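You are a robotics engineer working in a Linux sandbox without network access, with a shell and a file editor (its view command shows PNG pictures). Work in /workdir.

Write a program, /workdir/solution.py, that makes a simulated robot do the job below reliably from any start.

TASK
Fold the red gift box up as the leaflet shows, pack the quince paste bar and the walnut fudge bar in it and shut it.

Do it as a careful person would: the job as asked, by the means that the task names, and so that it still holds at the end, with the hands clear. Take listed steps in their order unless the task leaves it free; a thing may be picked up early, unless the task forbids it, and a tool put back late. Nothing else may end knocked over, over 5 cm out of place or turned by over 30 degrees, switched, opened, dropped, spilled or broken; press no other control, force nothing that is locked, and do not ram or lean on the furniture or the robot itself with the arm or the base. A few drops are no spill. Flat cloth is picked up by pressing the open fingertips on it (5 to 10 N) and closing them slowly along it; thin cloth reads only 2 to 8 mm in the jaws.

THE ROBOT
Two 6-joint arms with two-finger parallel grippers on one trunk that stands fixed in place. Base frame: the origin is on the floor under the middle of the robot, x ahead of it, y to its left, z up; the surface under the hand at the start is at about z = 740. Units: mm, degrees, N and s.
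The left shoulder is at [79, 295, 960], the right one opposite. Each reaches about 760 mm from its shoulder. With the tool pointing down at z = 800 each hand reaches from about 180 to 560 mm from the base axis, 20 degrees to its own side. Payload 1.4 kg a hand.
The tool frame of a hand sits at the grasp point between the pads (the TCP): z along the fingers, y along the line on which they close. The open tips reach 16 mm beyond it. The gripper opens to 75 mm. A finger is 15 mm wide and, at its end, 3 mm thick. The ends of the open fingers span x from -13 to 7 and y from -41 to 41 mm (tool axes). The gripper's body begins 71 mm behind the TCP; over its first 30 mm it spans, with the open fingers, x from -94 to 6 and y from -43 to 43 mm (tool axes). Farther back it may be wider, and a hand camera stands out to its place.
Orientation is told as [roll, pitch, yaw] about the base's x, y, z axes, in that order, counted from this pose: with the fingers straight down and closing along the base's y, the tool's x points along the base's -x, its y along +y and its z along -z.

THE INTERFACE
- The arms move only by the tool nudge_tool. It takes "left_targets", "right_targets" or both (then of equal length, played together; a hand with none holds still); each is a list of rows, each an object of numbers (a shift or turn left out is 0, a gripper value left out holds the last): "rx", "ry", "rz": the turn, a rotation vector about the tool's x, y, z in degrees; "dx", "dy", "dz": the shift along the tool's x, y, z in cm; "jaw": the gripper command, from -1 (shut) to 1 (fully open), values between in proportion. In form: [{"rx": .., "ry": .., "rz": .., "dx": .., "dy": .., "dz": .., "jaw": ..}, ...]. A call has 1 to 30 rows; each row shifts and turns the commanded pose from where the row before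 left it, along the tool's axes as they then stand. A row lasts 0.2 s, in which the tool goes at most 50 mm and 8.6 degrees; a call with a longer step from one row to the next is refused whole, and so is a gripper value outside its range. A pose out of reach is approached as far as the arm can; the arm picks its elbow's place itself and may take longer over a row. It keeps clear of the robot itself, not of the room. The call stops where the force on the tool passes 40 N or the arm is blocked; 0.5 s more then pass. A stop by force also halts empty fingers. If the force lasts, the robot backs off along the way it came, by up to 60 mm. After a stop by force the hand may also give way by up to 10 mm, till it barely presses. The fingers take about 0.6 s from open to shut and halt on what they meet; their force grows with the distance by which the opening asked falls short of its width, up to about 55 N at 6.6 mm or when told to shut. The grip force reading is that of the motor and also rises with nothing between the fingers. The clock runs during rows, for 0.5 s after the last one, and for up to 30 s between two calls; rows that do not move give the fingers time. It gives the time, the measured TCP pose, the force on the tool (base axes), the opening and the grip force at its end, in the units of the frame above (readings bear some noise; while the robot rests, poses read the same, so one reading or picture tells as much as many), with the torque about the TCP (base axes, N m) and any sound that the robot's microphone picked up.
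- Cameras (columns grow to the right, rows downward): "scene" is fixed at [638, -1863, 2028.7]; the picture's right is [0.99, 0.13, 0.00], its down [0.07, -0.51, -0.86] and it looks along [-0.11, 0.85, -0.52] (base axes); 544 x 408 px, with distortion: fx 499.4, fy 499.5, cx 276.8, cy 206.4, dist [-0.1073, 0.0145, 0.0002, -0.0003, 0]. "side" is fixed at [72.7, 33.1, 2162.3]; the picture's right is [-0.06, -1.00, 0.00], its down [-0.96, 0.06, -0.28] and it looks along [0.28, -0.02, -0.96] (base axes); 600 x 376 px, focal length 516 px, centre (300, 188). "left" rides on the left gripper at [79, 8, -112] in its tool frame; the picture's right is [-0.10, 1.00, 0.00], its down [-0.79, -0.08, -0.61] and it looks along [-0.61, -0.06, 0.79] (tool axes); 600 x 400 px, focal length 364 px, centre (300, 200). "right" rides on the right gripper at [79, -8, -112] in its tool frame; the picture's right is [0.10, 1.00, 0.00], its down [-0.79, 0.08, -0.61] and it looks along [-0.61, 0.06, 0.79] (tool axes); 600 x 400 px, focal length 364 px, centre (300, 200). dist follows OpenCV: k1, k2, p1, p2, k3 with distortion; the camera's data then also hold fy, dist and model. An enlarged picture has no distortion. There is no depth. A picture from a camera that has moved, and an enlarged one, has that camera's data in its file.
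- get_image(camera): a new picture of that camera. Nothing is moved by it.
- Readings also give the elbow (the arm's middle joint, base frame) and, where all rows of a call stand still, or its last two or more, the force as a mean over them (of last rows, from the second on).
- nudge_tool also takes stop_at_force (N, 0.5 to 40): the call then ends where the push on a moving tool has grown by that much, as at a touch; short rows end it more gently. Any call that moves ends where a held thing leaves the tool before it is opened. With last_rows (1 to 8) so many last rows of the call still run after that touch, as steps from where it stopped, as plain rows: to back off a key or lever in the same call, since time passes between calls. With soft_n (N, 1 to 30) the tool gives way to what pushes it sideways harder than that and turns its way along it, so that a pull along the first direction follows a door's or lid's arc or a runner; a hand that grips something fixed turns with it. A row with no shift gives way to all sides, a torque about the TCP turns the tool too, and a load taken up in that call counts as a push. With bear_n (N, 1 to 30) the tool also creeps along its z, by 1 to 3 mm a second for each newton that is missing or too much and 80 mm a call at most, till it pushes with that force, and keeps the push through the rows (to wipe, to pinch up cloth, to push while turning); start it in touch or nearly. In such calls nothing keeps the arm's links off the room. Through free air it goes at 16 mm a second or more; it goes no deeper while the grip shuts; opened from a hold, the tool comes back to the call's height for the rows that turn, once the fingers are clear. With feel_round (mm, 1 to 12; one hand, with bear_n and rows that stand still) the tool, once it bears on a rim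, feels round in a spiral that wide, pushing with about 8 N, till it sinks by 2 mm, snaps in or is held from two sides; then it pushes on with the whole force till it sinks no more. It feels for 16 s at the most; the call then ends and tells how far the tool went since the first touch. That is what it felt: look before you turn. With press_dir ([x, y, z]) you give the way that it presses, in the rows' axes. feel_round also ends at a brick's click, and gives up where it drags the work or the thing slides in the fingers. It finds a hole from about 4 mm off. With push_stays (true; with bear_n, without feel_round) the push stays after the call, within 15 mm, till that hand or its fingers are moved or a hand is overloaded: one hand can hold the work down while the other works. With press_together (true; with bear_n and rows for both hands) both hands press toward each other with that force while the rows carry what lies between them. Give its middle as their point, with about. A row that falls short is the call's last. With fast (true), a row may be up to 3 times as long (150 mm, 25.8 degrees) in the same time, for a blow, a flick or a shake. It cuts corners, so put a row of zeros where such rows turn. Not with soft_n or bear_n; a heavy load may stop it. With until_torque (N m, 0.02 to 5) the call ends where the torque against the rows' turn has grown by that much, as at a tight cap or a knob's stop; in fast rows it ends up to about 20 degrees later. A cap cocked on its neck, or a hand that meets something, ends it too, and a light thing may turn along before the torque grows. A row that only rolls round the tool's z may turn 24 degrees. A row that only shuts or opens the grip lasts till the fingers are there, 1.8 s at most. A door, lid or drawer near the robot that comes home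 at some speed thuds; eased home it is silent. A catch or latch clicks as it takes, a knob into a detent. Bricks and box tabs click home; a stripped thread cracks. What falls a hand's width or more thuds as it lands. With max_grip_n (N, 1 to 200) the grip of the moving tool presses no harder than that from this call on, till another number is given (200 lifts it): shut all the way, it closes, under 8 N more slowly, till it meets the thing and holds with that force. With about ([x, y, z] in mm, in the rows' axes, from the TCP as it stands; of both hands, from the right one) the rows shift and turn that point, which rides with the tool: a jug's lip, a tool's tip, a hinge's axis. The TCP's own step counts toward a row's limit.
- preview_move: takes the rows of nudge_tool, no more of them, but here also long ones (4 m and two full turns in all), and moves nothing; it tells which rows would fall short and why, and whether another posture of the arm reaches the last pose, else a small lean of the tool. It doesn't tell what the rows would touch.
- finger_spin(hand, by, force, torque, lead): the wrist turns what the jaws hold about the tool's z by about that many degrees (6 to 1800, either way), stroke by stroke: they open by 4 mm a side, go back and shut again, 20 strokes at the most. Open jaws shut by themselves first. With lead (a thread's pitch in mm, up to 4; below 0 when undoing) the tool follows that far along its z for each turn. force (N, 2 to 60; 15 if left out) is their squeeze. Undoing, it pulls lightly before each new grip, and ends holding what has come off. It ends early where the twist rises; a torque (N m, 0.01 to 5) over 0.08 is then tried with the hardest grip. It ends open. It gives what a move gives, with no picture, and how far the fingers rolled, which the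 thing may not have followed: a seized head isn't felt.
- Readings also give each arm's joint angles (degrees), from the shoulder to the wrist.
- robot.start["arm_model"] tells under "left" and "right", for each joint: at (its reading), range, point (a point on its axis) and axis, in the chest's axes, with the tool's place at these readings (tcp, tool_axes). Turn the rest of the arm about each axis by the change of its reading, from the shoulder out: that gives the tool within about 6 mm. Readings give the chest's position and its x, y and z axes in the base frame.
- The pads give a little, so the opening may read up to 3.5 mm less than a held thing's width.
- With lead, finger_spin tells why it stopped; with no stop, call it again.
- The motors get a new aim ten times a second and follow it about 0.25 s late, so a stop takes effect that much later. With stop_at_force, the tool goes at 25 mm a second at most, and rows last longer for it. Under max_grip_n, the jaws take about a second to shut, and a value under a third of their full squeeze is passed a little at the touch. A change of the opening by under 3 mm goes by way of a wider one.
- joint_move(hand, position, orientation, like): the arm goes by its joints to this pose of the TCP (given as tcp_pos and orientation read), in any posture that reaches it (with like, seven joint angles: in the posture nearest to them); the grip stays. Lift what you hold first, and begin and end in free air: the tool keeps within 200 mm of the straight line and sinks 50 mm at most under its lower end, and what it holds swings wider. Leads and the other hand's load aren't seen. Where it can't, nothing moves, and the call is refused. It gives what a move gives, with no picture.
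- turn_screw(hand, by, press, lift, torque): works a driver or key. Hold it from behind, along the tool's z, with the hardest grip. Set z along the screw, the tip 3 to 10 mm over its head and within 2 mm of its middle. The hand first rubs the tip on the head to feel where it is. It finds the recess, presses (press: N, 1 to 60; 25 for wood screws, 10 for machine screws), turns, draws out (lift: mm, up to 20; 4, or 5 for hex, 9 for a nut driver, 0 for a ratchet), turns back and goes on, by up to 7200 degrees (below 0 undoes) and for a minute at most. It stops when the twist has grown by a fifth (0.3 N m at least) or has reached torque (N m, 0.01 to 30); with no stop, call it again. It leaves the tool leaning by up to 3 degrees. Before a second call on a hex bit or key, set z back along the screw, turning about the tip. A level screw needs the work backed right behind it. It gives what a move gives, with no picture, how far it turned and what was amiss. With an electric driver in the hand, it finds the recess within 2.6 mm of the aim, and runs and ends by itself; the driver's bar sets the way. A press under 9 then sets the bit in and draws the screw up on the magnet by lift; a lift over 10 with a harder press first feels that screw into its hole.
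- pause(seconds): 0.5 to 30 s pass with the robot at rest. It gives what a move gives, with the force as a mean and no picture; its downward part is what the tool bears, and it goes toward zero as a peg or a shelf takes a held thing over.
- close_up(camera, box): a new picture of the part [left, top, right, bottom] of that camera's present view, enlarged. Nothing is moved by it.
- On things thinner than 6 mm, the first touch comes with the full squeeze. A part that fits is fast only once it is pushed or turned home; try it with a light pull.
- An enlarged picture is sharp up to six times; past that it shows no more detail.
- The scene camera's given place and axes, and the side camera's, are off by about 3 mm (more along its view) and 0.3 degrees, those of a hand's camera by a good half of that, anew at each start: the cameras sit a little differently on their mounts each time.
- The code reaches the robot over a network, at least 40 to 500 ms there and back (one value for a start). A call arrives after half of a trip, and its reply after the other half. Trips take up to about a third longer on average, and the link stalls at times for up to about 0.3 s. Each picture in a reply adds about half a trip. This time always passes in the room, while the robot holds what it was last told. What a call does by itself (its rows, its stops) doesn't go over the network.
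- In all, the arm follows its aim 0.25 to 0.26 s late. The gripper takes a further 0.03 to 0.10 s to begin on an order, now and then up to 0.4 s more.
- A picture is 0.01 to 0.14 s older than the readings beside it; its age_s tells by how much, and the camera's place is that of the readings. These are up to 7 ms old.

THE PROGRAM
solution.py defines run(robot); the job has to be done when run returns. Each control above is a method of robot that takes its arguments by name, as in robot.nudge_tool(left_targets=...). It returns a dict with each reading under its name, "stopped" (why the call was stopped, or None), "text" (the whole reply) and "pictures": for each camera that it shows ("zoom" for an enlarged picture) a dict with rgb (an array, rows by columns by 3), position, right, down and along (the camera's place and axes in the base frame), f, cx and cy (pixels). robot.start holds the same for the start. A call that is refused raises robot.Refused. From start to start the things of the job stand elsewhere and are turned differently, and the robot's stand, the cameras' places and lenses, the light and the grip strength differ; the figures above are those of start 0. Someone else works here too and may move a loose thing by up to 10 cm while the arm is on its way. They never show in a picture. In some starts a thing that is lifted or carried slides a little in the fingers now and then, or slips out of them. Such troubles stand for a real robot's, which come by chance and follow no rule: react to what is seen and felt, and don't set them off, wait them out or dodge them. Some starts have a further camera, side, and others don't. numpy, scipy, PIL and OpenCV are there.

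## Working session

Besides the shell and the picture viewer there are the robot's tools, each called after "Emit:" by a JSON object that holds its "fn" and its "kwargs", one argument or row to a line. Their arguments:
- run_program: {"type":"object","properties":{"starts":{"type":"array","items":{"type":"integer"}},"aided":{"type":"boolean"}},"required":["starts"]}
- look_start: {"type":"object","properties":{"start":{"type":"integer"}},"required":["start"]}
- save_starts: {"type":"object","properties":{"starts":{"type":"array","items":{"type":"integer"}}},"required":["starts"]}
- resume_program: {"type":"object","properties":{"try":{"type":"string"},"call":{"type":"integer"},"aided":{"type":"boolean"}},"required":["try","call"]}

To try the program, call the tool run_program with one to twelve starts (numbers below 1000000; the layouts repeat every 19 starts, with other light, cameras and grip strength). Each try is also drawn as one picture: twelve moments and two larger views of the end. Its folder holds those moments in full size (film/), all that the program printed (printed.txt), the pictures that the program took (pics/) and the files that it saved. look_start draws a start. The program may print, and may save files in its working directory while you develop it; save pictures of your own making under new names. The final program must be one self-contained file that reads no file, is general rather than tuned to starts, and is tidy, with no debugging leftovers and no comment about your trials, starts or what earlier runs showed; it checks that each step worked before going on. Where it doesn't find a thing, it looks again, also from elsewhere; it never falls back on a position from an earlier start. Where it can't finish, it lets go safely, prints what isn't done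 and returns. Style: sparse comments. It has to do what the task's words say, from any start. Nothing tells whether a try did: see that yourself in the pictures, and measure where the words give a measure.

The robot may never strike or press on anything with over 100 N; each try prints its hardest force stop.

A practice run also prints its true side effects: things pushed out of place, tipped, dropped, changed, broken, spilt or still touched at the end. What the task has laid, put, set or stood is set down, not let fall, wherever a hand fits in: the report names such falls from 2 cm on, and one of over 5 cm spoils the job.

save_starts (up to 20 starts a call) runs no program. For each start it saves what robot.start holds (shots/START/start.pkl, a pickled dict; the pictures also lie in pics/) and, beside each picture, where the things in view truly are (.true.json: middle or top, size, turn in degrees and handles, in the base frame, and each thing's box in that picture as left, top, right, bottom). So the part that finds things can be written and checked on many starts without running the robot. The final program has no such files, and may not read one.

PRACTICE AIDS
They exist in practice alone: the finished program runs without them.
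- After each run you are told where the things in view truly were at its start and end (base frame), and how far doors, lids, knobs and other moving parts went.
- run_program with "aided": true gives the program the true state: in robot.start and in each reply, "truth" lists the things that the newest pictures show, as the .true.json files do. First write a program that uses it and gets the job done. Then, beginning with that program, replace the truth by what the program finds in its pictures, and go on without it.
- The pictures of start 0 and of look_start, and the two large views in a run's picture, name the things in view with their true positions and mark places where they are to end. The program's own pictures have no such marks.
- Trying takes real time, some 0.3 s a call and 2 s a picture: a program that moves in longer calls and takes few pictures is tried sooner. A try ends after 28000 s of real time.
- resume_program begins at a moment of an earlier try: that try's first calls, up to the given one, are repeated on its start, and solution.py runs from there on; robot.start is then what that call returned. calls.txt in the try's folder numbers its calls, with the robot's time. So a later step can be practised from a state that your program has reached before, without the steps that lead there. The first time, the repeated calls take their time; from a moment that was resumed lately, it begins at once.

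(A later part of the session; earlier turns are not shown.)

```bash
cd /workdir; ls; cat mk.sh; wc -l dev/*.py
```

```text
dev
look_truth.py
mk.sh
pics
pr.sh
runs
shots
solution.py
start0
# mk.sh eN START [RUN MARK]
python3 - "$@" <<'P'
import sys,glob,base64,zlib,pickle
a=sys.argv[1:]; st=''
if len(a)>2:
    f=glob.glob(f'runs/{int(a[2]):03d}_*/mark_{a[3]}.pkl')[0]; b=open(f,'rb').read(); st=base64.b64encode(zlib.compress(b)).decode(); print('resume',f.split('/')[1],'call',pickle.loads(b)['n'])
open('solution.py','w').write(f'STATE={st!r}\n'+''.join(open(f'dev/{n}.py').read() for n in ('log','kin','boxm','vis','arm','plan','job','job2','exp',a[0])))
P
python3 dev/dry.py $2 2>&1 | uniq | tail -${TAIL:-30}
   322 dev/arm.py
   222 dev/arm_old.py
    66 dev/boxm.py
    51 dev/dry.py
    31 dev/e1.py
    19 dev/e10.py
    28 dev/e11.py
    19 dev/e12.py
    31 dev/e13.py
    20 dev/e14.py
    18 dev/e15.py
    19 dev/e15a.py
     2 dev/e16.py
     3 dev/e17.py
    25 dev/e18.py
     4 dev/e19.py
    56 dev/e2.py
     3 dev/e20.py
     3 dev/e21.py
     2 dev/e22.py
    25 dev/e3.py
    48 dev/e4.py
    22 dev/e5.py
    12 dev/e6.py
    28 dev/e7.py
    22 dev/e8.py
    34 dev/e9.py
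    87 dev/exp.py
    65 dev/geo.py
   164 dev/job.py
   107 dev/job2.py
   159 dev/job_old1.py
    77 dev/kin.py
    13 dev/lib.py
    13 dev/log.py
    46 dev/plan.py
    20 dev/rect.py
    21 dev/sheet.py
    13 dev/t1.py
    23 dev/t10.py
    19 dev/t11.py
    19 dev/t12.py
     5 dev/t13.py
    11 dev/t14.py
    11 dev/t15.py
    20 dev/t16.py
     9 dev/t17.py
    19 dev/t18.py
    22 dev/t19.py
    24 dev/t2.py
     9 dev/t20.py
    21 dev/t21.py
    13 dev/t22.py
    20 dev/t23.py
    20 dev/t23b.py
    25 dev/t23c.py
    20 dev/t24.py
    10 dev/t25.py
    12 dev/t3.py
    55 dev/t4.py
    31 dev/t5.py
    21 dev/t6.py
     9 dev/t7.py
    13 dev/t8.py
    12 dev/t9.py
   149 dev/vis.py
  2542 total
```

```bash
cd /workdir; cat dev/job2.py; cat dev/e22.py; cat dev/exp.py
```

```text
    def side_frame(self, side):
        """The frame on a side wall's crease, its second axis inward; the arm on that side and the other one."""
        return Frame(self.box, (0, 1), (-side, 0), (side * 88.3, 0)), *self.arms[::-side]

    def pin(self, side):
        """Holds the base down with the other arm, for the work on this side."""
        W, arm, other = self.side_frame(side)
        press = W((-3, 121, CARD), hand(180, 30, 12), jaw=-1, tip=(7, 0, 16.5))
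        self.rig.swing({arm: W((-30, -70, 170), hand(180, 25, -35), jaw=-1), other: press.but(-170 * press.R[:, 2] + 20 * UP)})
        self.rig.move({other: [press.but(-60 * press.R[:, 2])]}, 200)
        self.hold(other, press, 18)
        self.note('pin', other)

    def unpin(self, side):
        self.unhold(self.side_frame(side)[2], 170)

    def fold_ears(self, side):
        W, arm, _ = self.side_frame(side)
        for ear, s in (('bear', 1), ('fear', -1)):
            name = ear + ('R' if side > 0 else 'L')

            def on(angle, force=0.0, speed=None):
                pitch = np.clip(angle * 0.35, 0, 42) if s > 0 else 14
                E, t = self.box.but(**{name: angle}).panels()[name]
                p = E @ vec(side * 123, s * 72, -5) + t
                p[2] = TABLE + 18 + max(angle, 0) / 25
                return Step(p, W((0, 0, 0), hand(180, pitch, -48)).R, force * E[:, 2], -1, speed=speed)

            def back(step, by):
                return step.but(W.R @ vec(0, -0.75, 0.65) * by)
            first = on(min(self.box[name], 0))
            first = first.but(W.R @ vec(s * (25 if s > 0 else 38), 0, 0))
            self.rig.move({arm: [back(first, 80), first, on(0, 1.5, 60), on(25, 2.5), on(50, 3.5), on(75, 4), on(100, 4), on(125, 4), on(143, 4)]}, 100)
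            self.note(name, arm)
            self.rig.take(self.robot.pause(seconds=5))
            self.note(name, arm)
            self.rig.move({arm: [on(115, 1.5), on(88, 0, 30), on(68, 0, 40), back(on(60), 90)]}, 120)
            self.expect(**{name: 88})
            self.note(name + ' off', arm)

    def raise_side(self, side):
        W, arm, _ = self.side_frame(side)
        n = 'R' if side > 0 else 'L'
        self.rig.move({arm: [W((-5, -146, 60), hand(180, 25, -8), jaw=1, tip=PAD)]}, 200)
        self.catch_edge(arm, W, -5, 135.4, 25)

        def curl(radius, angle, roll, inward=0, normal=0, jaw=1, pitch=25):
            return W.under(-5, radius, angle, hand(180, pitch, -roll), inward, normal, jaw=jaw, tip=(7, -18.75 * (jaw + 1), 16.5))
        self.rig.move({arm: [curl(115, 15, 55, 1, 1), curl(114, 30, 55, 0, 2), curl(113, 45, 52, 0, 2.5)]}, 80)
        self.note('side 45', arm)
        self.rig.move({arm: [curl(114, 65, 48, 0, 2.5, 0.2), curl(114, 90, 40, 0, 2.5, -0.2)]}, 100, rest=15)
        self.note('side 90', arm)
        self.rig.move({arm: [curl(114, 65, 48, 0, 0, -0.2), curl(114, 45, 52, 0, 0, -0.2), curl(165, 35, 52, 0, 0, -0.2),
                             curl(200, 50, 40, 0, 0, -0.2)]}, 120)
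        self.expect(**{'outer' + n: 48, 'top' + n: 3})
        self.note('side off', arm)

    def roll_side(self, side):
        W, arm, _ = self.side_frame(side)
        n = 'R' if side > 0 else 'L'

        def curl(radius, angle, roll, normal=0):
            return W.under(-5, radius, angle, hand(180, 25, -roll), 0, normal, jaw=-1, tip=TOE)

        def over(angle, roll, width, force, radius=46):
            c, s = np.cos(np.radians(angle)), np.sin(np.radians(angle))
            at = vec(-5, 3.3, 67) + radius * vec(0, s, c) + (1.3 + angle / 55) * vec(0, -c, s)
            return W(at, hand(180, 30, -roll), force * vec(0, c, -s), width / 37.5 - 1, (7, width / 2 + (3 if angle < 90 else 0), 16.5))

        def pinch(width, down=0, height=22):
            return W((-5, 3.3, height), hand(180, 30, 0), (0, 0, -down), width / 37.5 - 1, (7, 0, 16.5))
        self.rig.move({arm: [curl(190, 35, 52), curl(160, 30, 55), curl(112, 35, 55), curl(112, 60, 50, 1), curl(112, 88, 40, 2.5)]}, 120)
        self.note('roll 0', arm)
        for step in ((0, 36, 75, 2.5), (20, 32, 75, 4.5), (45, 24, 75, 5), (70, 15, 75, 5), (95, 5, 75, 5), (120, 0, 66, 5), (140, 0, 48, 5), (160, 0, 28, 4)):
            self.rig.move({arm: [over(*step)]}, 60)
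            self.note('roll %d' % step[0], arm)
        for tag, step in (('w14', pinch(14)), ('pinched', pinch(0))):
            self.rig.move({arm: [step]}, rest=3)
            self.note(tag, arm)
        self.mark('pinched')
        for grip, down in ((20, 12), (10, 12), (6, 12), (3, 12)):
            self.rig.move({arm: [pinch(0, down)]}, rest=6, max_grip_n=grip)
            self.note('grip %d' % grip, arm)
        self.mark('eased')
        self.rig.move({arm: [pinch(0), pinch(26)]}, rest=3, max_grip_n=200)
        self.note('open', arm)
        self.rig.move({arm: [pinch(48), W((-50, 3.3, 150), hand(180, 30, 0), tip=(7, 0, 16.5))]})
        self.expect(**{'outer' + n: 90, 'top' + n: 90, 'inner' + n: 90, 'fear' + n: 90, 'bear' + n: 90, 'front': 88, 'back': 88})
        self.note('rolled', arm)

    def square_up(self, side):
        W, arm, _ = self.side_frame(side)
        n = 'R' if side > 0 else 'L'

        def behind(angle, out=0, speed=None):
            c, s = np.cos(np.radians(angle)), np.sin(np.radians(angle))
            return W((65 + 115 * c - 0.4 * out, -24 - out, 115 * s + out * 0.6), hand(180, 25, -58), jaw=-1, tip=(7, 0, 16.5), speed=speed)

        def before(v, up=0, speed=None):
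            return W((v, 25 - up * 0.6, 55 + up), hand(180, 10, -30), jaw=-1, tip=(-14, 0, 8), speed=speed)
        self.rig.move({arm: [behind(52, 60), behind(52), behind(96)]}, 150)
        self.note('back up', arm)
        self.rig.move({arm: [behind(72, speed=30), behind(72, 70), before(-60, 130), before(-95, 40), before(-95), before(-50, speed=60)]}, 150)
        self.note('front up', arm)
        self.rig.move({arm: [before(-75, speed=20), before(-80, 60), W((-30, -70, 170), hand(180, 25, -35))]}, 150)
        self.note('squared', arm)
def go(robot):
    x=X(robot); x.roll_side(-1); x.mark('rollL'); x.look(w=200)


np.set_printoptions(precision=1,suppress=True,linewidth=170)
SHORT={'front wall':'front','back wall':'back','lid':'lid','tuck flap':'tuck'}
for _s,_n in (('left','L'),('right','R')):
    for _a,_b in (('front ear','fear'),('back ear','bear'),('lid wing','wing'),('outer wall','outer'),('wall top','top'),('inner wall','inner')): SHORT[_s+' '+_a]=_b+_n
def truth(r):
    out={}
    for t in r.get('truth',[]):
        if t['name']=='red gift box': out['box']=(t['centre'],t['yaw'],t['tilt'])
        elif 'now' in t: out[SHORT[t['name'][13:]]]=t['now']
        elif 'bar' in t['name']: out[t['name'].split()[0]]=(t['centre'],t['yaw'])
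    return out
def run(robot):
    robot=Logged(robot)
    try: go(robot)
    finally: robot.save()
DRY=False
def dbg(a,q,m): b=a.balls(q); return f' miss {m:.0f} q {np.degrees(q).round()} low {(b[:,2]-b[:,3]).min()-TABLE:.0f}'
class X(Job):
    """experiment helper: works in the true box frame"""
    def __init__(s,robot):
        s.robot=robot; s.T={}; s.extra={}
        if STATE:
            import base64,zlib
            d=_pk.loads(zlib.decompress(base64.b64decode(STATE))); now=robot.start
            for c in d['start']['pictures'].values(): c['rgb']=np.zeros((8,8,3),'u1')
            robot.start=d['start']; s.rig=Rig(robot); s.T=d['T']; robot.n=d['n']; s.extra=d.get('extra',{})
            for a in s.rig.arms:
                a.rest_at(d[a.name]['aim']); a.__dict__.update(d[a.name])
        else: s.rig=Rig(robot)
        s.L,s.R=s.left,s.right=s.arms=s.rig.arms; s.__dict__.update(s.extra)
        s.upd(robot.start); s.box=s.real; globals()['JOB']=s
        take=s.rig.take
        def tk(r): s.upd(r); return take(r)
        s.rig.take=tk
    def mark(s,name):
        s.extra={k:getattr(s,k) for k in ('side','near','far') if hasattr(s,k)}
        st={k:v for k,v in s.robot.start.items() if k not in('truth','pictures','text')}
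        st['pictures']={c:{k:v for k,v in p.items() if k!='rgb'} for c,p in s.robot.start['pictures'].items()}
        d=dict(start=st,T=s.T,n=s.robot.n,extra=s.extra,**{a.name:{k:getattr(a,k) for k in('cal','side','jaw','aim','sent','q','want','trim','push','tip')} for a in s.rig.arms})
        _pk.dump(d,open(f'mark_{name}.pkl','wb')); print('MARK',name,s.robot.n)
    def home(s):
        for a,k in ((s.L,1),(s.R,-1)): s.rig.jump(a,vec(330,k*300,930),DOWN)
    def survey(s):
        s.home(); box=s.box; S=[]
        for a,k in ((s.L,1),(s.R,-1)):
            for *w,d in SURVEY:
                q=survey_joints(a,box.at(0,20),w,d); P=a.true(q)
                s.rig.swing({a:Step(*P,tip=(0,0,0))},rest=3)
                if DRY: continue
                v=s.rig.look(a); t=sight(v,box)
                if t: S.append((v,t))
                else: print('no sight',a.name,w)
            s.rig.swing({a:Step(vec(330,k*300,930),DOWN)})
        if not DRY:
            b,m=calibrate(S,box,(.3,.3,.3)); print('cal',b.state,m,[a.cal.round(2).tolist() for a in s.rig.arms])
    def upd(s,r):
        t=truth(r); s.T.update(t)
        if t: s.live=set(t)
    def note(s,tag,*arms):
        for a in arms: s.st(a,tag)
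    def expect(s,**k): s.box=s.box.but(**k)
    def see(s,*a,**k):
        if not DRY: s.box=s.real
    @property
    def real(s):
        c,y,_=s.T['box']; return Box(c[0],c[1],y,**{k:v for k,v in s.T.items() if k in PANELS})
    def F(s,side=1): return Frame(s.box,(side,0))
    def mv(s,a,steps,speed=120,tag=None,**k):
        s.rig.move({a:steps},speed,**k)
        if tag is not None: s.st(a,tag)
    def go(s,a,step,**k): s.rig.swing({a:step},**k)
    def st(s,a,tag=''):
        b=s.real; tip=b.local(a.point()); g=a.step(); w=np.degrees(logm(g.R@a.pose()[1].T))@b.R
        snd=[l for l in s.rig.last.get('text','').split('\n') if 'sound' in l or 'click' in l or 'heard' in l]
        i=lambda v:'(%d %d %d)'%tuple(np.round(v))
        print(tag,a.name[0],s.robot.n,'tip',i(tip),'err',i(b.local(g.at)-tip),'rot',i(w),'F',i(a.force@b.R),'w%.1f g%d'%(a.width,s.rig.last.get(a.name+'_grip_force',0)),'|',s.state(),*snd)
    def state(s):
        return ' '.join(f'{k}={v:.{int(abs(v)<3)}f}' for k,v in s.T.items() if k not in('quince','walnut','box') and abs(v)>0.45 and k in getattr(s,'live',s.T))+' box %d,%d,%d %d %d'%(*s.T['box'][0],*s.T['box'][1:])
    def look(s,c=(0,0,20),w=220,cam='side'):
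        c0=s.robot.start['pictures'][cam]; d=s.box.at(*c)-c0['position']; z=d@c0['along']
        x=c0['cx']+c0['f']*(d@c0['right'])/z; y=c0['cy']+c0['f']*(d@c0['down'])/z; w=w*c0['f']/z
        W,H=(600,376) if cam=='side' else (544,408)
        s.upd(s.robot.close_up(camera=cam,box=[max(0,int(x-w)),max(0,int(y-.66*w)),min(W,int(x+w)),min(H,int(y+.66*w))])); print('   look',s.state())
    def pause(s,t,a,tag=''):
        s.rig.take(s.robot.pause(seconds=t)); s.st(a,f'{tag} +{t}s')
```

```bash
cd /workdir; cat dev/arm.py; cat dev/job.py
```

```text
PLAY = np.radians([0.2, 0.0, 0.0, 0.12, 0.18, 0.18])
LAG = vec(0.1, 0.1, 0.1, 0.6, 0.6, 0.6)
STIFF = vec(80, 80, 80, 40, 10, 10) * 1000
TIP = vec(0, 0, 16)
UP = vec(0, 0, 1)
MIDDLE = vec(400, 0, TABLE)
HAND = np.array([(x, y, -82, 12) for x in (-83, -44, -5) for y in (-32, 0, 32)]
                + [(-44.5, 0, z, 31) for z in (-105, -135, -170)]
                + [(79, 0, -112, 20), (40, 0, -118, 9), (5, 0, -124, 9)], float)


class Failed(Exception):
    pass


class Step:
    """A pose of a hand, told by a working point on it (`tip`, tool axes), and the force to exert there."""

    def __init__(self, at, R, push=(0, 0, 0), jaw=None, tip=TIP, speed=None):
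        self.at, self.R, self.push, self.jaw, self.tip, self.speed = at, R, vec(*push), jaw, vec(*tip), speed
        self.p = at - R @ self.tip

    def but(self, shift=(0, 0, 0), **changes):
        same = dict(at=self.at + shift, R=self.R, push=self.push, jaw=self.jaw, tip=self.tip, speed=self.speed)
        return Step(**{**same, **changes})


def hand(camera, pitch=0.0, roll=0.0):
    """Fingers down with the camera at that azimuth; the body then leans to the tool's y (roll) and x (pitch)."""
    return turn((0, 0, 1), camera - 180) @ DOWN @ turn((1, 0, 0), roll) @ turn((0, 1, 0), -pitch)


class Frame:
    """Axes that lie in the box's plane. They may be mirrored, so that one routine serves both sides."""

    def __init__(self, box, first=(1, 0), second=(0, 1), origin=(0, 0)):
        self.R, self.t = box.R @ np.c_[(*first, 0), (*second, 0), UP], box.at(*origin)
        self.flip = vec(1, round(np.linalg.det(self.R)), 1)

    def at(self, *xyz):
        return self.R @ vec(*xyz) + self.t

    def local(self, p):
        return (p - self.t) @ self.R

    def __call__(self, at, R, push=(0, 0, 0), jaw=None, tip=TIP, speed=None):
        return Step(self.at(*at), self.R @ R * self.flip, self.R @ vec(*push), jaw, self.flip * tip, speed)

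    def under(self, x, radius, angle, R, inward=0.0, normal=0.0, **more):
        """A step on the outside of a panel that is raised by `angle` about the first axis."""
        c, s = np.cos(np.radians(angle)), np.sin(np.radians(angle))
        out, n = vec(0, -c, s), vec(0, s, c)
        return self(vec(x, 0, CARD / 2) + radius * out - CARD / 2 * n, R, normal * n - inward * out, **more)


class Arm:
    """One arm: its calibration, and the command that leads it through the joints' friction."""

    def __init__(self, name, start):
        self.name = name
        self.chain = Chain(start['arm_model'][name], vec(*start['chest position']))
        self.cal = np.zeros(18)
        self.band = np.radians([0.25, 1.15, 1.1, 1.2, 0.9, 0.8])
        self.jaw = 1.0
        self.read(start)
        self.sent = p, R = self.chain.fk(self.q)[:2]
        self.rest_at(self.q)
        view = View(start['pictures'][name])
        self.mount = R.T @ (view.p - p), R.T @ view.R

    def rest_at(self, q):
        self.aim, self.want, self.side, self.trim = q, q, np.zeros(6), np.zeros(6)
        self.push, self.tip = np.zeros(3), TIP

    def read(self, reply):
        n = self.name
        q = np.radians(np.array(reply[n + '_joint angles'])[REAL])
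        self.q = self.chain.ik(vec(*reply[n + '_tcp_pos']), from_rpy(reply[n + '_orientation']), q, False)[0]
        self.force = vec(*reply[n + '_wrist_force'])
        self.width = reply[n + '_width']

    def true(self, q, side=0.0, cal=None):
        cal = self.cal if cal is None else cal
        p, R = self.chain.fk(q + np.radians(cal[:6]) - PLAY * side)[:2]
        E = expm(np.radians(cal[9:12]))
        return E @ (p - MIDDLE) + MIDDLE + cal[6:9], E @ R

    def pose(self):
        return self.true(self.q, self.side)

    def point(self):
        p, R = self.pose()
        return p + R @ self.tip

    def step(self):
        """Where the arm is meant to be now."""
        p, R = self.true(self.aim)
        return Step(p + R @ self.tip, R, self.push, self.jaw, self.tip)

    def jacobian(self):
        _, R, J, _ = self.chain.fk(self.aim)
        return np.vstack([J[:3] + np.cross(J[3:].T, R @ self.tip).T, J[3:]])

    def camera(self, q, side=0.0, cal=None):
        cal = self.cal if cal is None else cal
        p, R = self.true(q, side, cal)
        return p + R @ (self.mount[0] + cal[12:15]), R @ self.mount[1] @ expm(np.radians(cal[15:]))

    def aimed(self, eye, at, roll=0.0):
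        """The tool pose that puts the camera at `eye`, looking at `at`."""
        z = unit(at - eye)
        x = unit(np.cross(vec(0, 0, 1), z))
        R = np.c_[x, np.cross(z, x), z] @ turn((0, 0, 1), roll) @ self.mount[1].T
        return eye - R @ self.mount[0], R

    def joints(self, p, R, near):
        E, off = expm(np.radians(self.cal[9:12])), np.radians(self.cal[:6])
        q = self.chain.ik(E.T @ (p - MIDDLE - self.cal[6:9]) + MIDDLE, E.T @ R, near + off, False)
        return q[0] - off, q[1]

    def solve(self, p, R):
        """Joints for a true pose, elbow up, whatever the present posture."""
        q = self.joints(p, R, np.radians([25, 30, 95, 45, 90, 0]))[0]
        q[5] = (q[5] + np.pi) % (2 * np.pi) - np.pi
        return self.joints(p, R, q)

    def distance(self, p):
        return np.linalg.norm((p - self.chain.points[0])[:2])

    def easy(self, p):
        """The orientation with a straight wrist at p, leaning outward only as far as the reach demands."""
        x, y, _ = self.chain.points[0] - p
        return hand(np.degrees(np.arctan2(y, x)), np.clip((self.distance(p) - 450) * 0.27, 0, 35))

    def balls(self, q):
        """Spheres (x, y, z, radius) round the hand without its fingertips, its camera and the forearm."""
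        p, R = self.true(q)
        points = self.chain.fk(q)[3]
        points = points + (p + R @ vec(-44.5, 0, -131) - points[5])
        out = [np.c_[p + HAND[:, :3] @ R.T, HAND[:, 3]], np.r_[points[4], 42], np.r_[points[3], 42]]
        out += [np.r_[points[3] + (points[2] - points[3]) * s, 40] for s in (0.2, 0.4, 0.6, 0.8, 1)]
        return np.vstack(out)

    def room(self, q):
        return np.degrees(np.minimum(q - self.chain.lo, self.chain.hi - q).min())

    def check(self, q, miss, goal):
        balls = self.balls(q)
        to_trunk = np.hypot(np.maximum(balls[:, 0] - 168, 0), np.maximum(np.abs(balls[:, 2] - 875) - 30, 0)) - balls[:, 3]
        if miss > 1 or self.room(q) < 0 or (balls[:, 2] - balls[:, 3]).min() < TABLE or to_trunk.min() < 0:
            raise Failed('the %s hand cannot reach %s' % (self.name, goal.at.round()) + dbg(self, q, miss))

    def comfort(self, steps):
        """The least room, in degrees, that the joints keep to their limits at these steps."""
        return min(self.room(q) - 10 * miss for step in steps for q, miss in [self.solve(step.p, step.R)])

    def row(self, q):
        """The next row, which takes the joints to q and bends their springs for the wanted push."""
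        lead, self.aim = LAG * (q - self.aim), q
        want = q + self.trim
        self.side, self.want = np.clip(self.side + (want - self.want) / np.radians(0.25), -1, 1), want
        bend = self.jacobian()[:3].T @ self.push / STIFF
        qc = np.clip(want + bend + (self.band + PLAY) * self.side + lead, self.chain.lo + 0.01, self.chain.hi - 0.01)
        p, R = self.chain.fk(qc)[:2]
        p0, R0 = self.sent
        d, w = R0.T @ (p - p0), logm(R0.T @ R)
        k = min(1, 48 / max(np.linalg.norm(d), 1e-9), 0.147 / max(np.linalg.norm(w), 1e-9))
        self.sent = p0 + R0 @ d * k, R0 @ expm(w * k)
        values = np.r_[d * k / 10, np.degrees(w * k), self.jaw]
        return dict(zip(('dx', 'dy', 'dz', 'rx', 'ry', 'rz', 'jaw'), map(float, values)))


class Rig:
    def __init__(self, robot):
        self.robot = robot
        self.left, self.right = Arm('left', robot.start), Arm('right', robot.start)
        self.arms = self.left, self.right
        self.last = robot.start

    def take(self, reply):
        self.last = reply
        for arm in self.arms:
            arm.read(reply)
        return reply

    def jump(self, arm, p, R):
        q = arm.joints(p, R, arm.q)[0]
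        p, R = arm.chain.fk(q)[:2]
        self.take(self.robot.joint_move(hand=arm.name, position=p.tolist(), orientation=to_rpy(R).tolist()))
        arm.sent = p, R
        arm.rest_at(q)

    def play(self, rows, **options):
        for i in range(0, len(next(iter(rows.values()))), 30):
            reply = self.take(self.robot.nudge_tool(
                **{arm.name + '_targets': r[i:i + 30] for arm, r in rows.items()}, **options))
            if reply['stopped']:
                for arm in self.arms:
                    arm.sent = arm.chain.fk(arm.q)[:2]
                    arm.rest_at(arm.q)
                raise Failed(reply['stopped'])
            if 'out of reach' in reply['text']:
                raise Failed([l for l in reply['text'].split('\n') if 'out of reach' in l][0])
        return reply

    def move(self, paths, speed=120.0, rest=1, trimmed=False, **options):
        """Leads each arm through its list of steps; the lists are played together."""
        now, tracks = {arm: (arm.step(), arm.aim) for arm in paths}, {arm: [] for arm in paths}
        for goals in zip(*paths.values()):
            n, legs = 1, []
            for arm, goal in zip(paths, goals):
                here, pace = now[arm][0], goal.speed or speed
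                start, twist = here.p + here.R @ goal.tip, logm(here.R.T @ goal.R)
                goal = goal.but(jaw=here.jaw) if goal.jaw is None else goal
                legs.append((arm, here, goal, start, twist))
                n = max(n, np.linalg.norm(goal.at - start) / (0.2 * pace), np.linalg.norm(goal.push - here.push) / 5,
                        np.degrees(np.linalg.norm(twist)) / min(6.5, 0.15 * pace), 1.5 * abs(goal.jaw - here.jaw))
            n = int(np.ceil(n - 0.05))
            for arm, here, goal, start, twist in legs:
                q = now[arm][1]
                for s in np.arange(1, n + 1) / n:
                    R = here.R @ expm(twist * s)
                    q, miss = arm.joints(start + (goal.at - start) * s - R @ goal.tip, R, q)
                    arm.check(q, miss, goal)
                    tracks[arm].append((q, here.push + (goal.push - here.push) * s, here.jaw + (goal.jaw - here.jaw) * s, goal.tip))
                now[arm] = goal, q
        rows = {arm: [] for arm in paths}
        for arm, track in tracks.items():
            for q, arm.push, arm.jaw, arm.tip in track + track[-1:] * rest:
                arm.trim = arm.trim * (1 if trimmed else 0.7)
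                rows[arm].append(arm.row(q))
        return self.play(rows, **options)

    def settle(self, arms, within=1.0, tries=2, loose=None, gain=0.9):
        """Trims the commands until the working points are where they are meant to be, except along `loose`."""
        for _ in range(tries):
            rows = {}
            for arm in arms:
                goal = arm.step()
                e, w = goal.at - arm.point(), logm(goal.R @ arm.pose()[1].T)
                if loose is not None:
                    e = e - loose * (e @ loose)
                if np.linalg.norm(e) > within or np.linalg.norm(w) > 0.025 * within:
                    arm.trim = arm.trim + gain * np.linalg.solve(arm.jacobian(), np.r_[e, w])
                    rows[arm] = [arm.row(arm.aim) for _ in range(2)]
            if not rows:
                break
            self.play(rows)

    def swing(self, goals, speed=250.0, rest=1):
        """Takes the arms through free air to these steps, straight in the joints' space."""
        ends = {arm: arm.solve(goal.p, goal.R) for arm, goal in goals.items()}
        n = 1
        for arm, (q, miss) in ends.items():
            arm.check(q, miss, goals[arm])
            poses = [arm.true(arm.aim + (q - arm.aim) * s) for s in np.linspace(0, 1, 11)]
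            for a, b in zip(poses, poses[1:]):
                n = max(n, 10 * np.linalg.norm(b[0] - a[0]) / (0.18 * speed), 10 * np.degrees(np.linalg.norm(logm(a[1].T @ b[1]))) / 7.5)
            arm.push, arm.trim, arm.tip = np.zeros(3), np.zeros(6), goals[arm].tip
            if goals[arm].jaw is not None:
                arm.jaw = goals[arm].jaw
        steps = np.linspace(0, 1, int(np.ceil(n)) + 1)[1:].tolist() + [1] * rest
        return self.play({arm: [arm.row(q0 + (q - q0) * s) for q0 in [arm.aim] for s in steps] for arm, (q, _) in ends.items()})

    def look(self, arm):
        view = View(self.robot.get_image(camera=arm.name)['pictures'][arm.name])
        R = view.R @ arm.mount[1].T
        view.arm, view.side = arm, arm.side.copy()
        view.q = arm.chain.ik(view.p - R @ arm.mount[0], R, arm.q, False)[0]
        view.p, view.R = arm.camera(view.q, view.side)
        return view


CAL_SPREAD = vec(3, 3, 3, 4, 3, 3, 12, 12, 12, 1, 1, 1, 1.7, 1.7, 1.7, 0.2, 0.2, 0.2)


def sight(view, box):
    """The camera's pose in the flat blank's frame, from the blank's outline; None if it isn't seen well."""
    box, shifts, close = fit_box([view], box, dict(x=40, y=40, yaw=10), (25, 5), (40, 30, 20, 12, 8, 5, 3, 3))
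    if sum(close.values()) >= 110:
        return box.local(view.p + shifts[0, :3]), box.R.T @ expm(np.radians(shifts[0, 3:])) @ view.R


def calibrate(sights, box, spread=(30, 30, 3)):
    """Fits both arms' errors and the blank's place to the sights. Returns the blank and each sight's miss."""
    arms = list(dict.fromkeys(view.arm for view, _ in sights))

    def unpack(x):
        return (box.but(**{n: box[n] + d * s for n, d, s in zip(('x', 'y', 'yaw'), x, spread)}),
                dict(zip(arms, x[3:].reshape(-1, 18) * CAL_SPREAD)))

    def errors(x):
        model, cals = unpack(x)
        out = []
        for view, (p, R) in sights:
            p1, R1 = view.arm.camera(view.q, view.side, cals[view.arm])
            p2, R2 = model.at(*p), model.R @ R
            out.append(np.r_[p1 - p2 + (R1 - R2)[:, 2] * 160, np.degrees(logm(R1 @ R2.T)) * 4])
        return np.r_[np.ravel(out), 0.7 * x]

    fit = least_squares(errors, np.zeros(3 + 18 * len(arms)))
    box, cals = unpack(fit.x)
    for arm in arms:
        arm.cal = cals[arm]
    return box, np.linalg.norm(fit.fun[:6 * len(sights)].reshape(-1, 6), axis=1)


SURVEY = [(65, 90, 35, 380), (15, 75, -70, 290), (50, 112, 70, 290), (55, 66, -60, 290), (15, 103, 0, 270), (52, 66, 45, 290)]


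def survey_joints(arm, at, wrist, distance):
    """Joints with the given wrist angles that put `at` in the middle of the picture, the hand well off the table."""
    def miss(q):
        p, R = arm.camera(np.r_[q, np.radians(wrist)])
        return p + R[:, 2] * distance - at
    while True:
        q = np.r_[least_squares(miss, np.radians([25, 20, 100])).x, np.radians(wrist)]
        if arm.true(q)[0][2] > TABLE + 85 or distance > 500:
            return q
        distance += 10
PAD = vec(7, -37.5, 16.5)
TOE = vec(7, 3, 16.5)




class Job:
    def __init__(self, robot):
        self.rig = Rig(robot)
        self.left, self.right = self.arms = self.rig.arms

    def slide(self, pair, end):
        """Cages the flat blank between two fingertips and slides it."""
        box, paths = self.box, {}
        for arm, nook, other in zip(self.arms, pair, pair[::-1]):
            inward = unit(vec(*other, 0) - vec(*nook, 0))

            def peg(box, gap, w, push, **more):
                p = box.at(*(vec(*nook, w) - inward * gap))
                return Step(p, arm.easy(p), push, jaw=-1, **more)
            way = [slid(box, end, s) for s in np.linspace(0, 1, 2 + int(remaining(box, end) / 40))]
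            along = unit(end.at(*nook) - box.at(*nook) + 1e-6)
            paths[arm] = ([peg(box, 2, 70, (0, 0, 0))],
                          [peg(box, 2, 12, (0, 0, 0)), peg(box, 2, -3, -2 * UP, speed=35)],
                          [peg(b, -8, -3, 1.5 * along - 2 * UP) for b in way],
                          [peg(end, 0, 8, (0, 0, 0), speed=50), peg(end, 10, 80, (0, 0, 0))])
        self.rig.swing({arm: paths[arm][0][0] for arm in self.arms})
        for stage, speed in ((1, 120), (2, 60), (3, 150)):
            self.rig.move({arm: paths[arm][stage] for arm in self.arms}, speed)
            self.note('slide', *self.arms)

    def hold(self, arm, step, force=18):
        """Presses the closed fingers on the card."""
        self.rig.move({arm: [step.but(12 * UP, jaw=-1), step.but(speed=35), step.but(-3 * UP, push=-force * UP)]}, 100)

    def unhold(self, arm, height=60):
        step = arm.step()
        self.rig.move({arm: [step.but(4 * UP, push=(0, 0, 0)), step.but(-step.R[:, 2] * height, push=(0, 0, 0))]}, 120)

    def catch_edge(self, arm, F, x, radius, pitch):
        """Gets a finger under the far edge of a row of flat panels.

        The first stroke drags the edge up by friction, which leaves a gap that the second one finds."""
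        def at(inward, height, roll, push=(0, 0, 0), speed=None):
            return F((x, inward - radius, height), hand(180, pitch, -roll), push, 1, PAD, speed)

        for _ in range(4):
            self.rig.move({arm: [at(-10, 14, 8), at(-10, 0, 8, speed=35), at(-10, -3, 8, (0, 0, -3)),
                                 at(2, -3, 8, (0, 4, -3), 20), at(3, -4, 8, (0, 6, -12)), at(3, -3, 10, (0, 6, -3)),
                                 at(4, 20, 8, (0, 6, 0), 35), at(9, 45, 8, (0, 6, 0), 35)]}, 100)
            self.note('scoop up', arm)
            self.rig.move({arm: [at(2, 32, 8), at(-10, 32, 8, speed=40)]}, 100)
            self.note('scoop', arm)
            self.rig.move({arm: [at(-10, 8, 12), at(-10, -3, 12, (0, 0, -3), 35), at(2, -3, 12, (0, 4, -3), 20),
                                 at(3, -3, 12, (0, 6, -1)), at(3, 3, 14, (0, 6, 0.5), 30), at(3, 9, 17, (0, 6, 1), 30)]}, 100)
            self.note('catch', arm)
            if F.local(arm.point())[1] + radius < 13:
                self.rig.move({arm: [at(4, 8, 30, (0, 5, 0)), at(8, 7, 45, (0, 4, 0)), at(14, 6, 55, (0, 3, 0)), at(20, 6, 55, (0, 2, 0), 25)]}, 80)
                self.note('deep', arm)
                return
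            self.rig.move({arm: [at(5, 20, 12), at(-12, 20, 8)]}, 100)
        raise Failed('an edge of the blank could not be lifted')

    def wall_frames(self):
        return (Frame(self.box, (self.side, 0), (0, s), (0, v)) for s, v in ((1, 0), (1, -54.1), (-1, 54.1)))

    def push_wall(self, arm, holder, F, pitch, way):
        """Bends a wall far over with the closed fingers and keeps it there till the crease has set."""
        def bend(radius, angle, roll, normal=0, inward=0):
            return F.under(-20, radius, angle, hand(180, pitch, -roll), inward, normal, jaw=-1, tip=TOE)
        self.rig.move({arm: [bend(*point) for point in way] + [bend(54, 100, 45, 6), bend(55, 120, 44, 6.5), bend(55, 138, 44, 7, 1)]}, 70)
        self.note('pushed', arm)
        held = holder.step()
        self.rig.move({arm: [bend(55, 153, 44, 18, 3)], holder: [held.but(push=-10 * UP)]}, 25)
        self.note('pushed', arm)
        self.rig.take(self.robot.pause(seconds=6))
        self.note('held', arm)
        self.rig.move({arm: [bend(55, 140, 44, 6, 1)], holder: [held]}, 40)
        self.rig.move({arm: [bend(54, 120, 44, 3), bend(54, 100, 45, 1), bend(54, 76, 45).but(speed=20), bend(120, 45, 40)]}, 60)

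    def raise_back(self):
        lid_arm, front_arm = self.arms[::self.side]
        base, _, back = self.wall_frames()
        whole = Frame(self.box, (self.side, 0), (0, -1), (0, -54.1))
        on_front, on_base = (base((-30, v, CARD), hand(180, 5, roll), jaw=-1, tip=TOE) for v, roll in ((-72, -35), (-15, -54)))
        pitch = max((5, 15, 25), key=lambda p: lid_arm.comfort(
            [back.under(-30, r, a, hand(180, p, -roll)) for r, a, roll in ((240, 0, 8), (255, 35, 48), (213, 95, 15))]) - 0.3 * p)
        print('pitch', pitch)
        self.rig.swing({front_arm: on_front.but(70 * UP), lid_arm: back((-30, -240, 60), hand(180, pitch, -8), jaw=1, tip=PAD)})
        self.hold(front_arm, on_front, 20)
        self.note('hold', front_arm)
        self.catch_edge(lid_arm, back, -30, 229.4, pitch)

        def curl(radius, angle, roll, inward=0, normal=0, jaw=1, pitch=pitch, F=back):
            return F.under(-30, radius, angle, hand(180, pitch, -roll), inward, normal, jaw=jaw, tip=(7, -18.75 * (jaw + 1), 16.5))
        self.rig.move({lid_arm: [curl(226, 6, 30, 5), curl(223, 13, 44, 4), curl(212, 22, 52, 3)]}, 80)
        self.rig.move({lid_arm: [curl(318, 28, 52, 0, 1, F=whole), curl(316, 48, 48, 0, 1.5, F=whole)]}, 120, rest=15)
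        self.note('whole', lid_arm)
        self.rig.move({lid_arm: [curl(316, 30, 52, F=whole), curl(210, 22, 52)]}, 150)
        self.note('whole down', lid_arm)
        self.rig.move({front_arm: [on_front.but(2 * UP), on_front.but(12 * UP, speed=15), on_front.but(35 * UP), on_base.but(35 * UP)]}, 100)
        self.expect(front=16)
        self.note('free', front_arm)
        self.hold(front_arm, on_base, 20)
        self.note('hold', front_arm)
        self.rig.move({lid_arm: [curl(210, 35, 52, 0, 1), curl(212, 50, 48, 0, 1.5), curl(213, 65, 38, 0, 2), curl(213, 80, 25, 0, 2),
                                 curl(213, 100, 12, 0, 2)]}, 120, rest=8)
        self.note('curl top', lid_arm)
        self.rig.move({lid_arm: [curl(213, 80, 25), curl(213, 65, 37), curl(213, 50, 45), curl(218, 36, 48), curl(260, 30, 48),
                                 curl(240, 15, 52, jaw=-1), curl(120, 13, 63, pitch=10, jaw=-1)]}, 150)
        self.expect(back=42)
        self.note('curl off', lid_arm)
        self.mark('curl')
        self.finish_back()

    def finish_back(self):
        lid_arm, front_arm = self.arms[::self.side]
        base, _, back = self.wall_frames()
        self.push_wall(lid_arm, front_arm, back, 10, [(54, 28, 65), (53, 50, 62, 1), (53, 75, 52, 4)])
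        self.expect(back=87)
        self.unhold(front_arm, 110)
        self.note('back off', lid_arm)
        self.mark('back')

    def raise_front(self):
        lid_arm, front_arm = self.arms[::self.side]
        base, front, _ = self.wall_frames()
        press, upright = (base((-35, 25, CARD), hand(180, 28, roll), jaw=-1, tip=(7, 0, 16.5)) for roll in (-12, 3))
        self.rig.swing({front_arm: front.under(-20, 130, 20, hand(180, 5, -45), jaw=-1, tip=TOE)})
        self.park(lid_arm)
        self.rig.swing({lid_arm: base((-60, 0, 270), hand(180, 40, 0))})
        self.rig.move({lid_arm: [press.but(-100 * press.R[:, 2])]}, 200)
        self.hold(lid_arm, press, 18)
        self.rig.move({lid_arm: [lid_arm.step().but(R=upright.R)]})
        self.note('hold', lid_arm)
        self.push_wall(front_arm, lid_arm, front, 5, [(85, 4, 52), (54, 5, 52), (52, 25, 50, 2), (52, 48, 48, 5), (53, 75, 47, 6)])
        self.expect(front=87)
        self.rig.move({lid_arm: [lid_arm.step().but(R=press.R)]})
        self.unhold(lid_arm, 110)
        self.note('front off', front_arm)
        self.mark('walls')

    def park(self, *arms):
        self.rig.swing({arm: Step(vec(330, arm.chain.points[0][1], 1000), hand(180, 35)) for arm in arms})

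    def turn_box(self, goal):
        side = self.side
        lid_arm, front_arm = self.arms[::side]

        def grip(box, height=48, pitch=15, jaw=None, **more):
            return Frame(box, (side, 0))((-45, -57, height), hand(180, pitch, 0), jaw=jaw, **more)
        self.park(front_arm)
        self.see()
        self.rig.move({lid_arm: [grip(self.box, 110, jaw=0.5), grip(self.box, speed=80)]}, 200)
        self.note('around', lid_arm)
        self.rig.move({lid_arm: [grip(self.box, jaw=-1)]}, rest=3)
        self.note('gripped', lid_arm)
        box = self.box
        self.box = slid(box, goal, 1)
        self.rig.move({lid_arm: [grip(slid(box, goal, s), 50) for s in np.linspace(0, 1, 7)] + [grip(goal)]}, 100)
        self.note('turned', lid_arm)
        self.rig.move({lid_arm: [grip(goal, jaw=0.3), grip(goal, 130)]}, 150)
        self.note('let go', lid_arm)
        self.mark('A')
```

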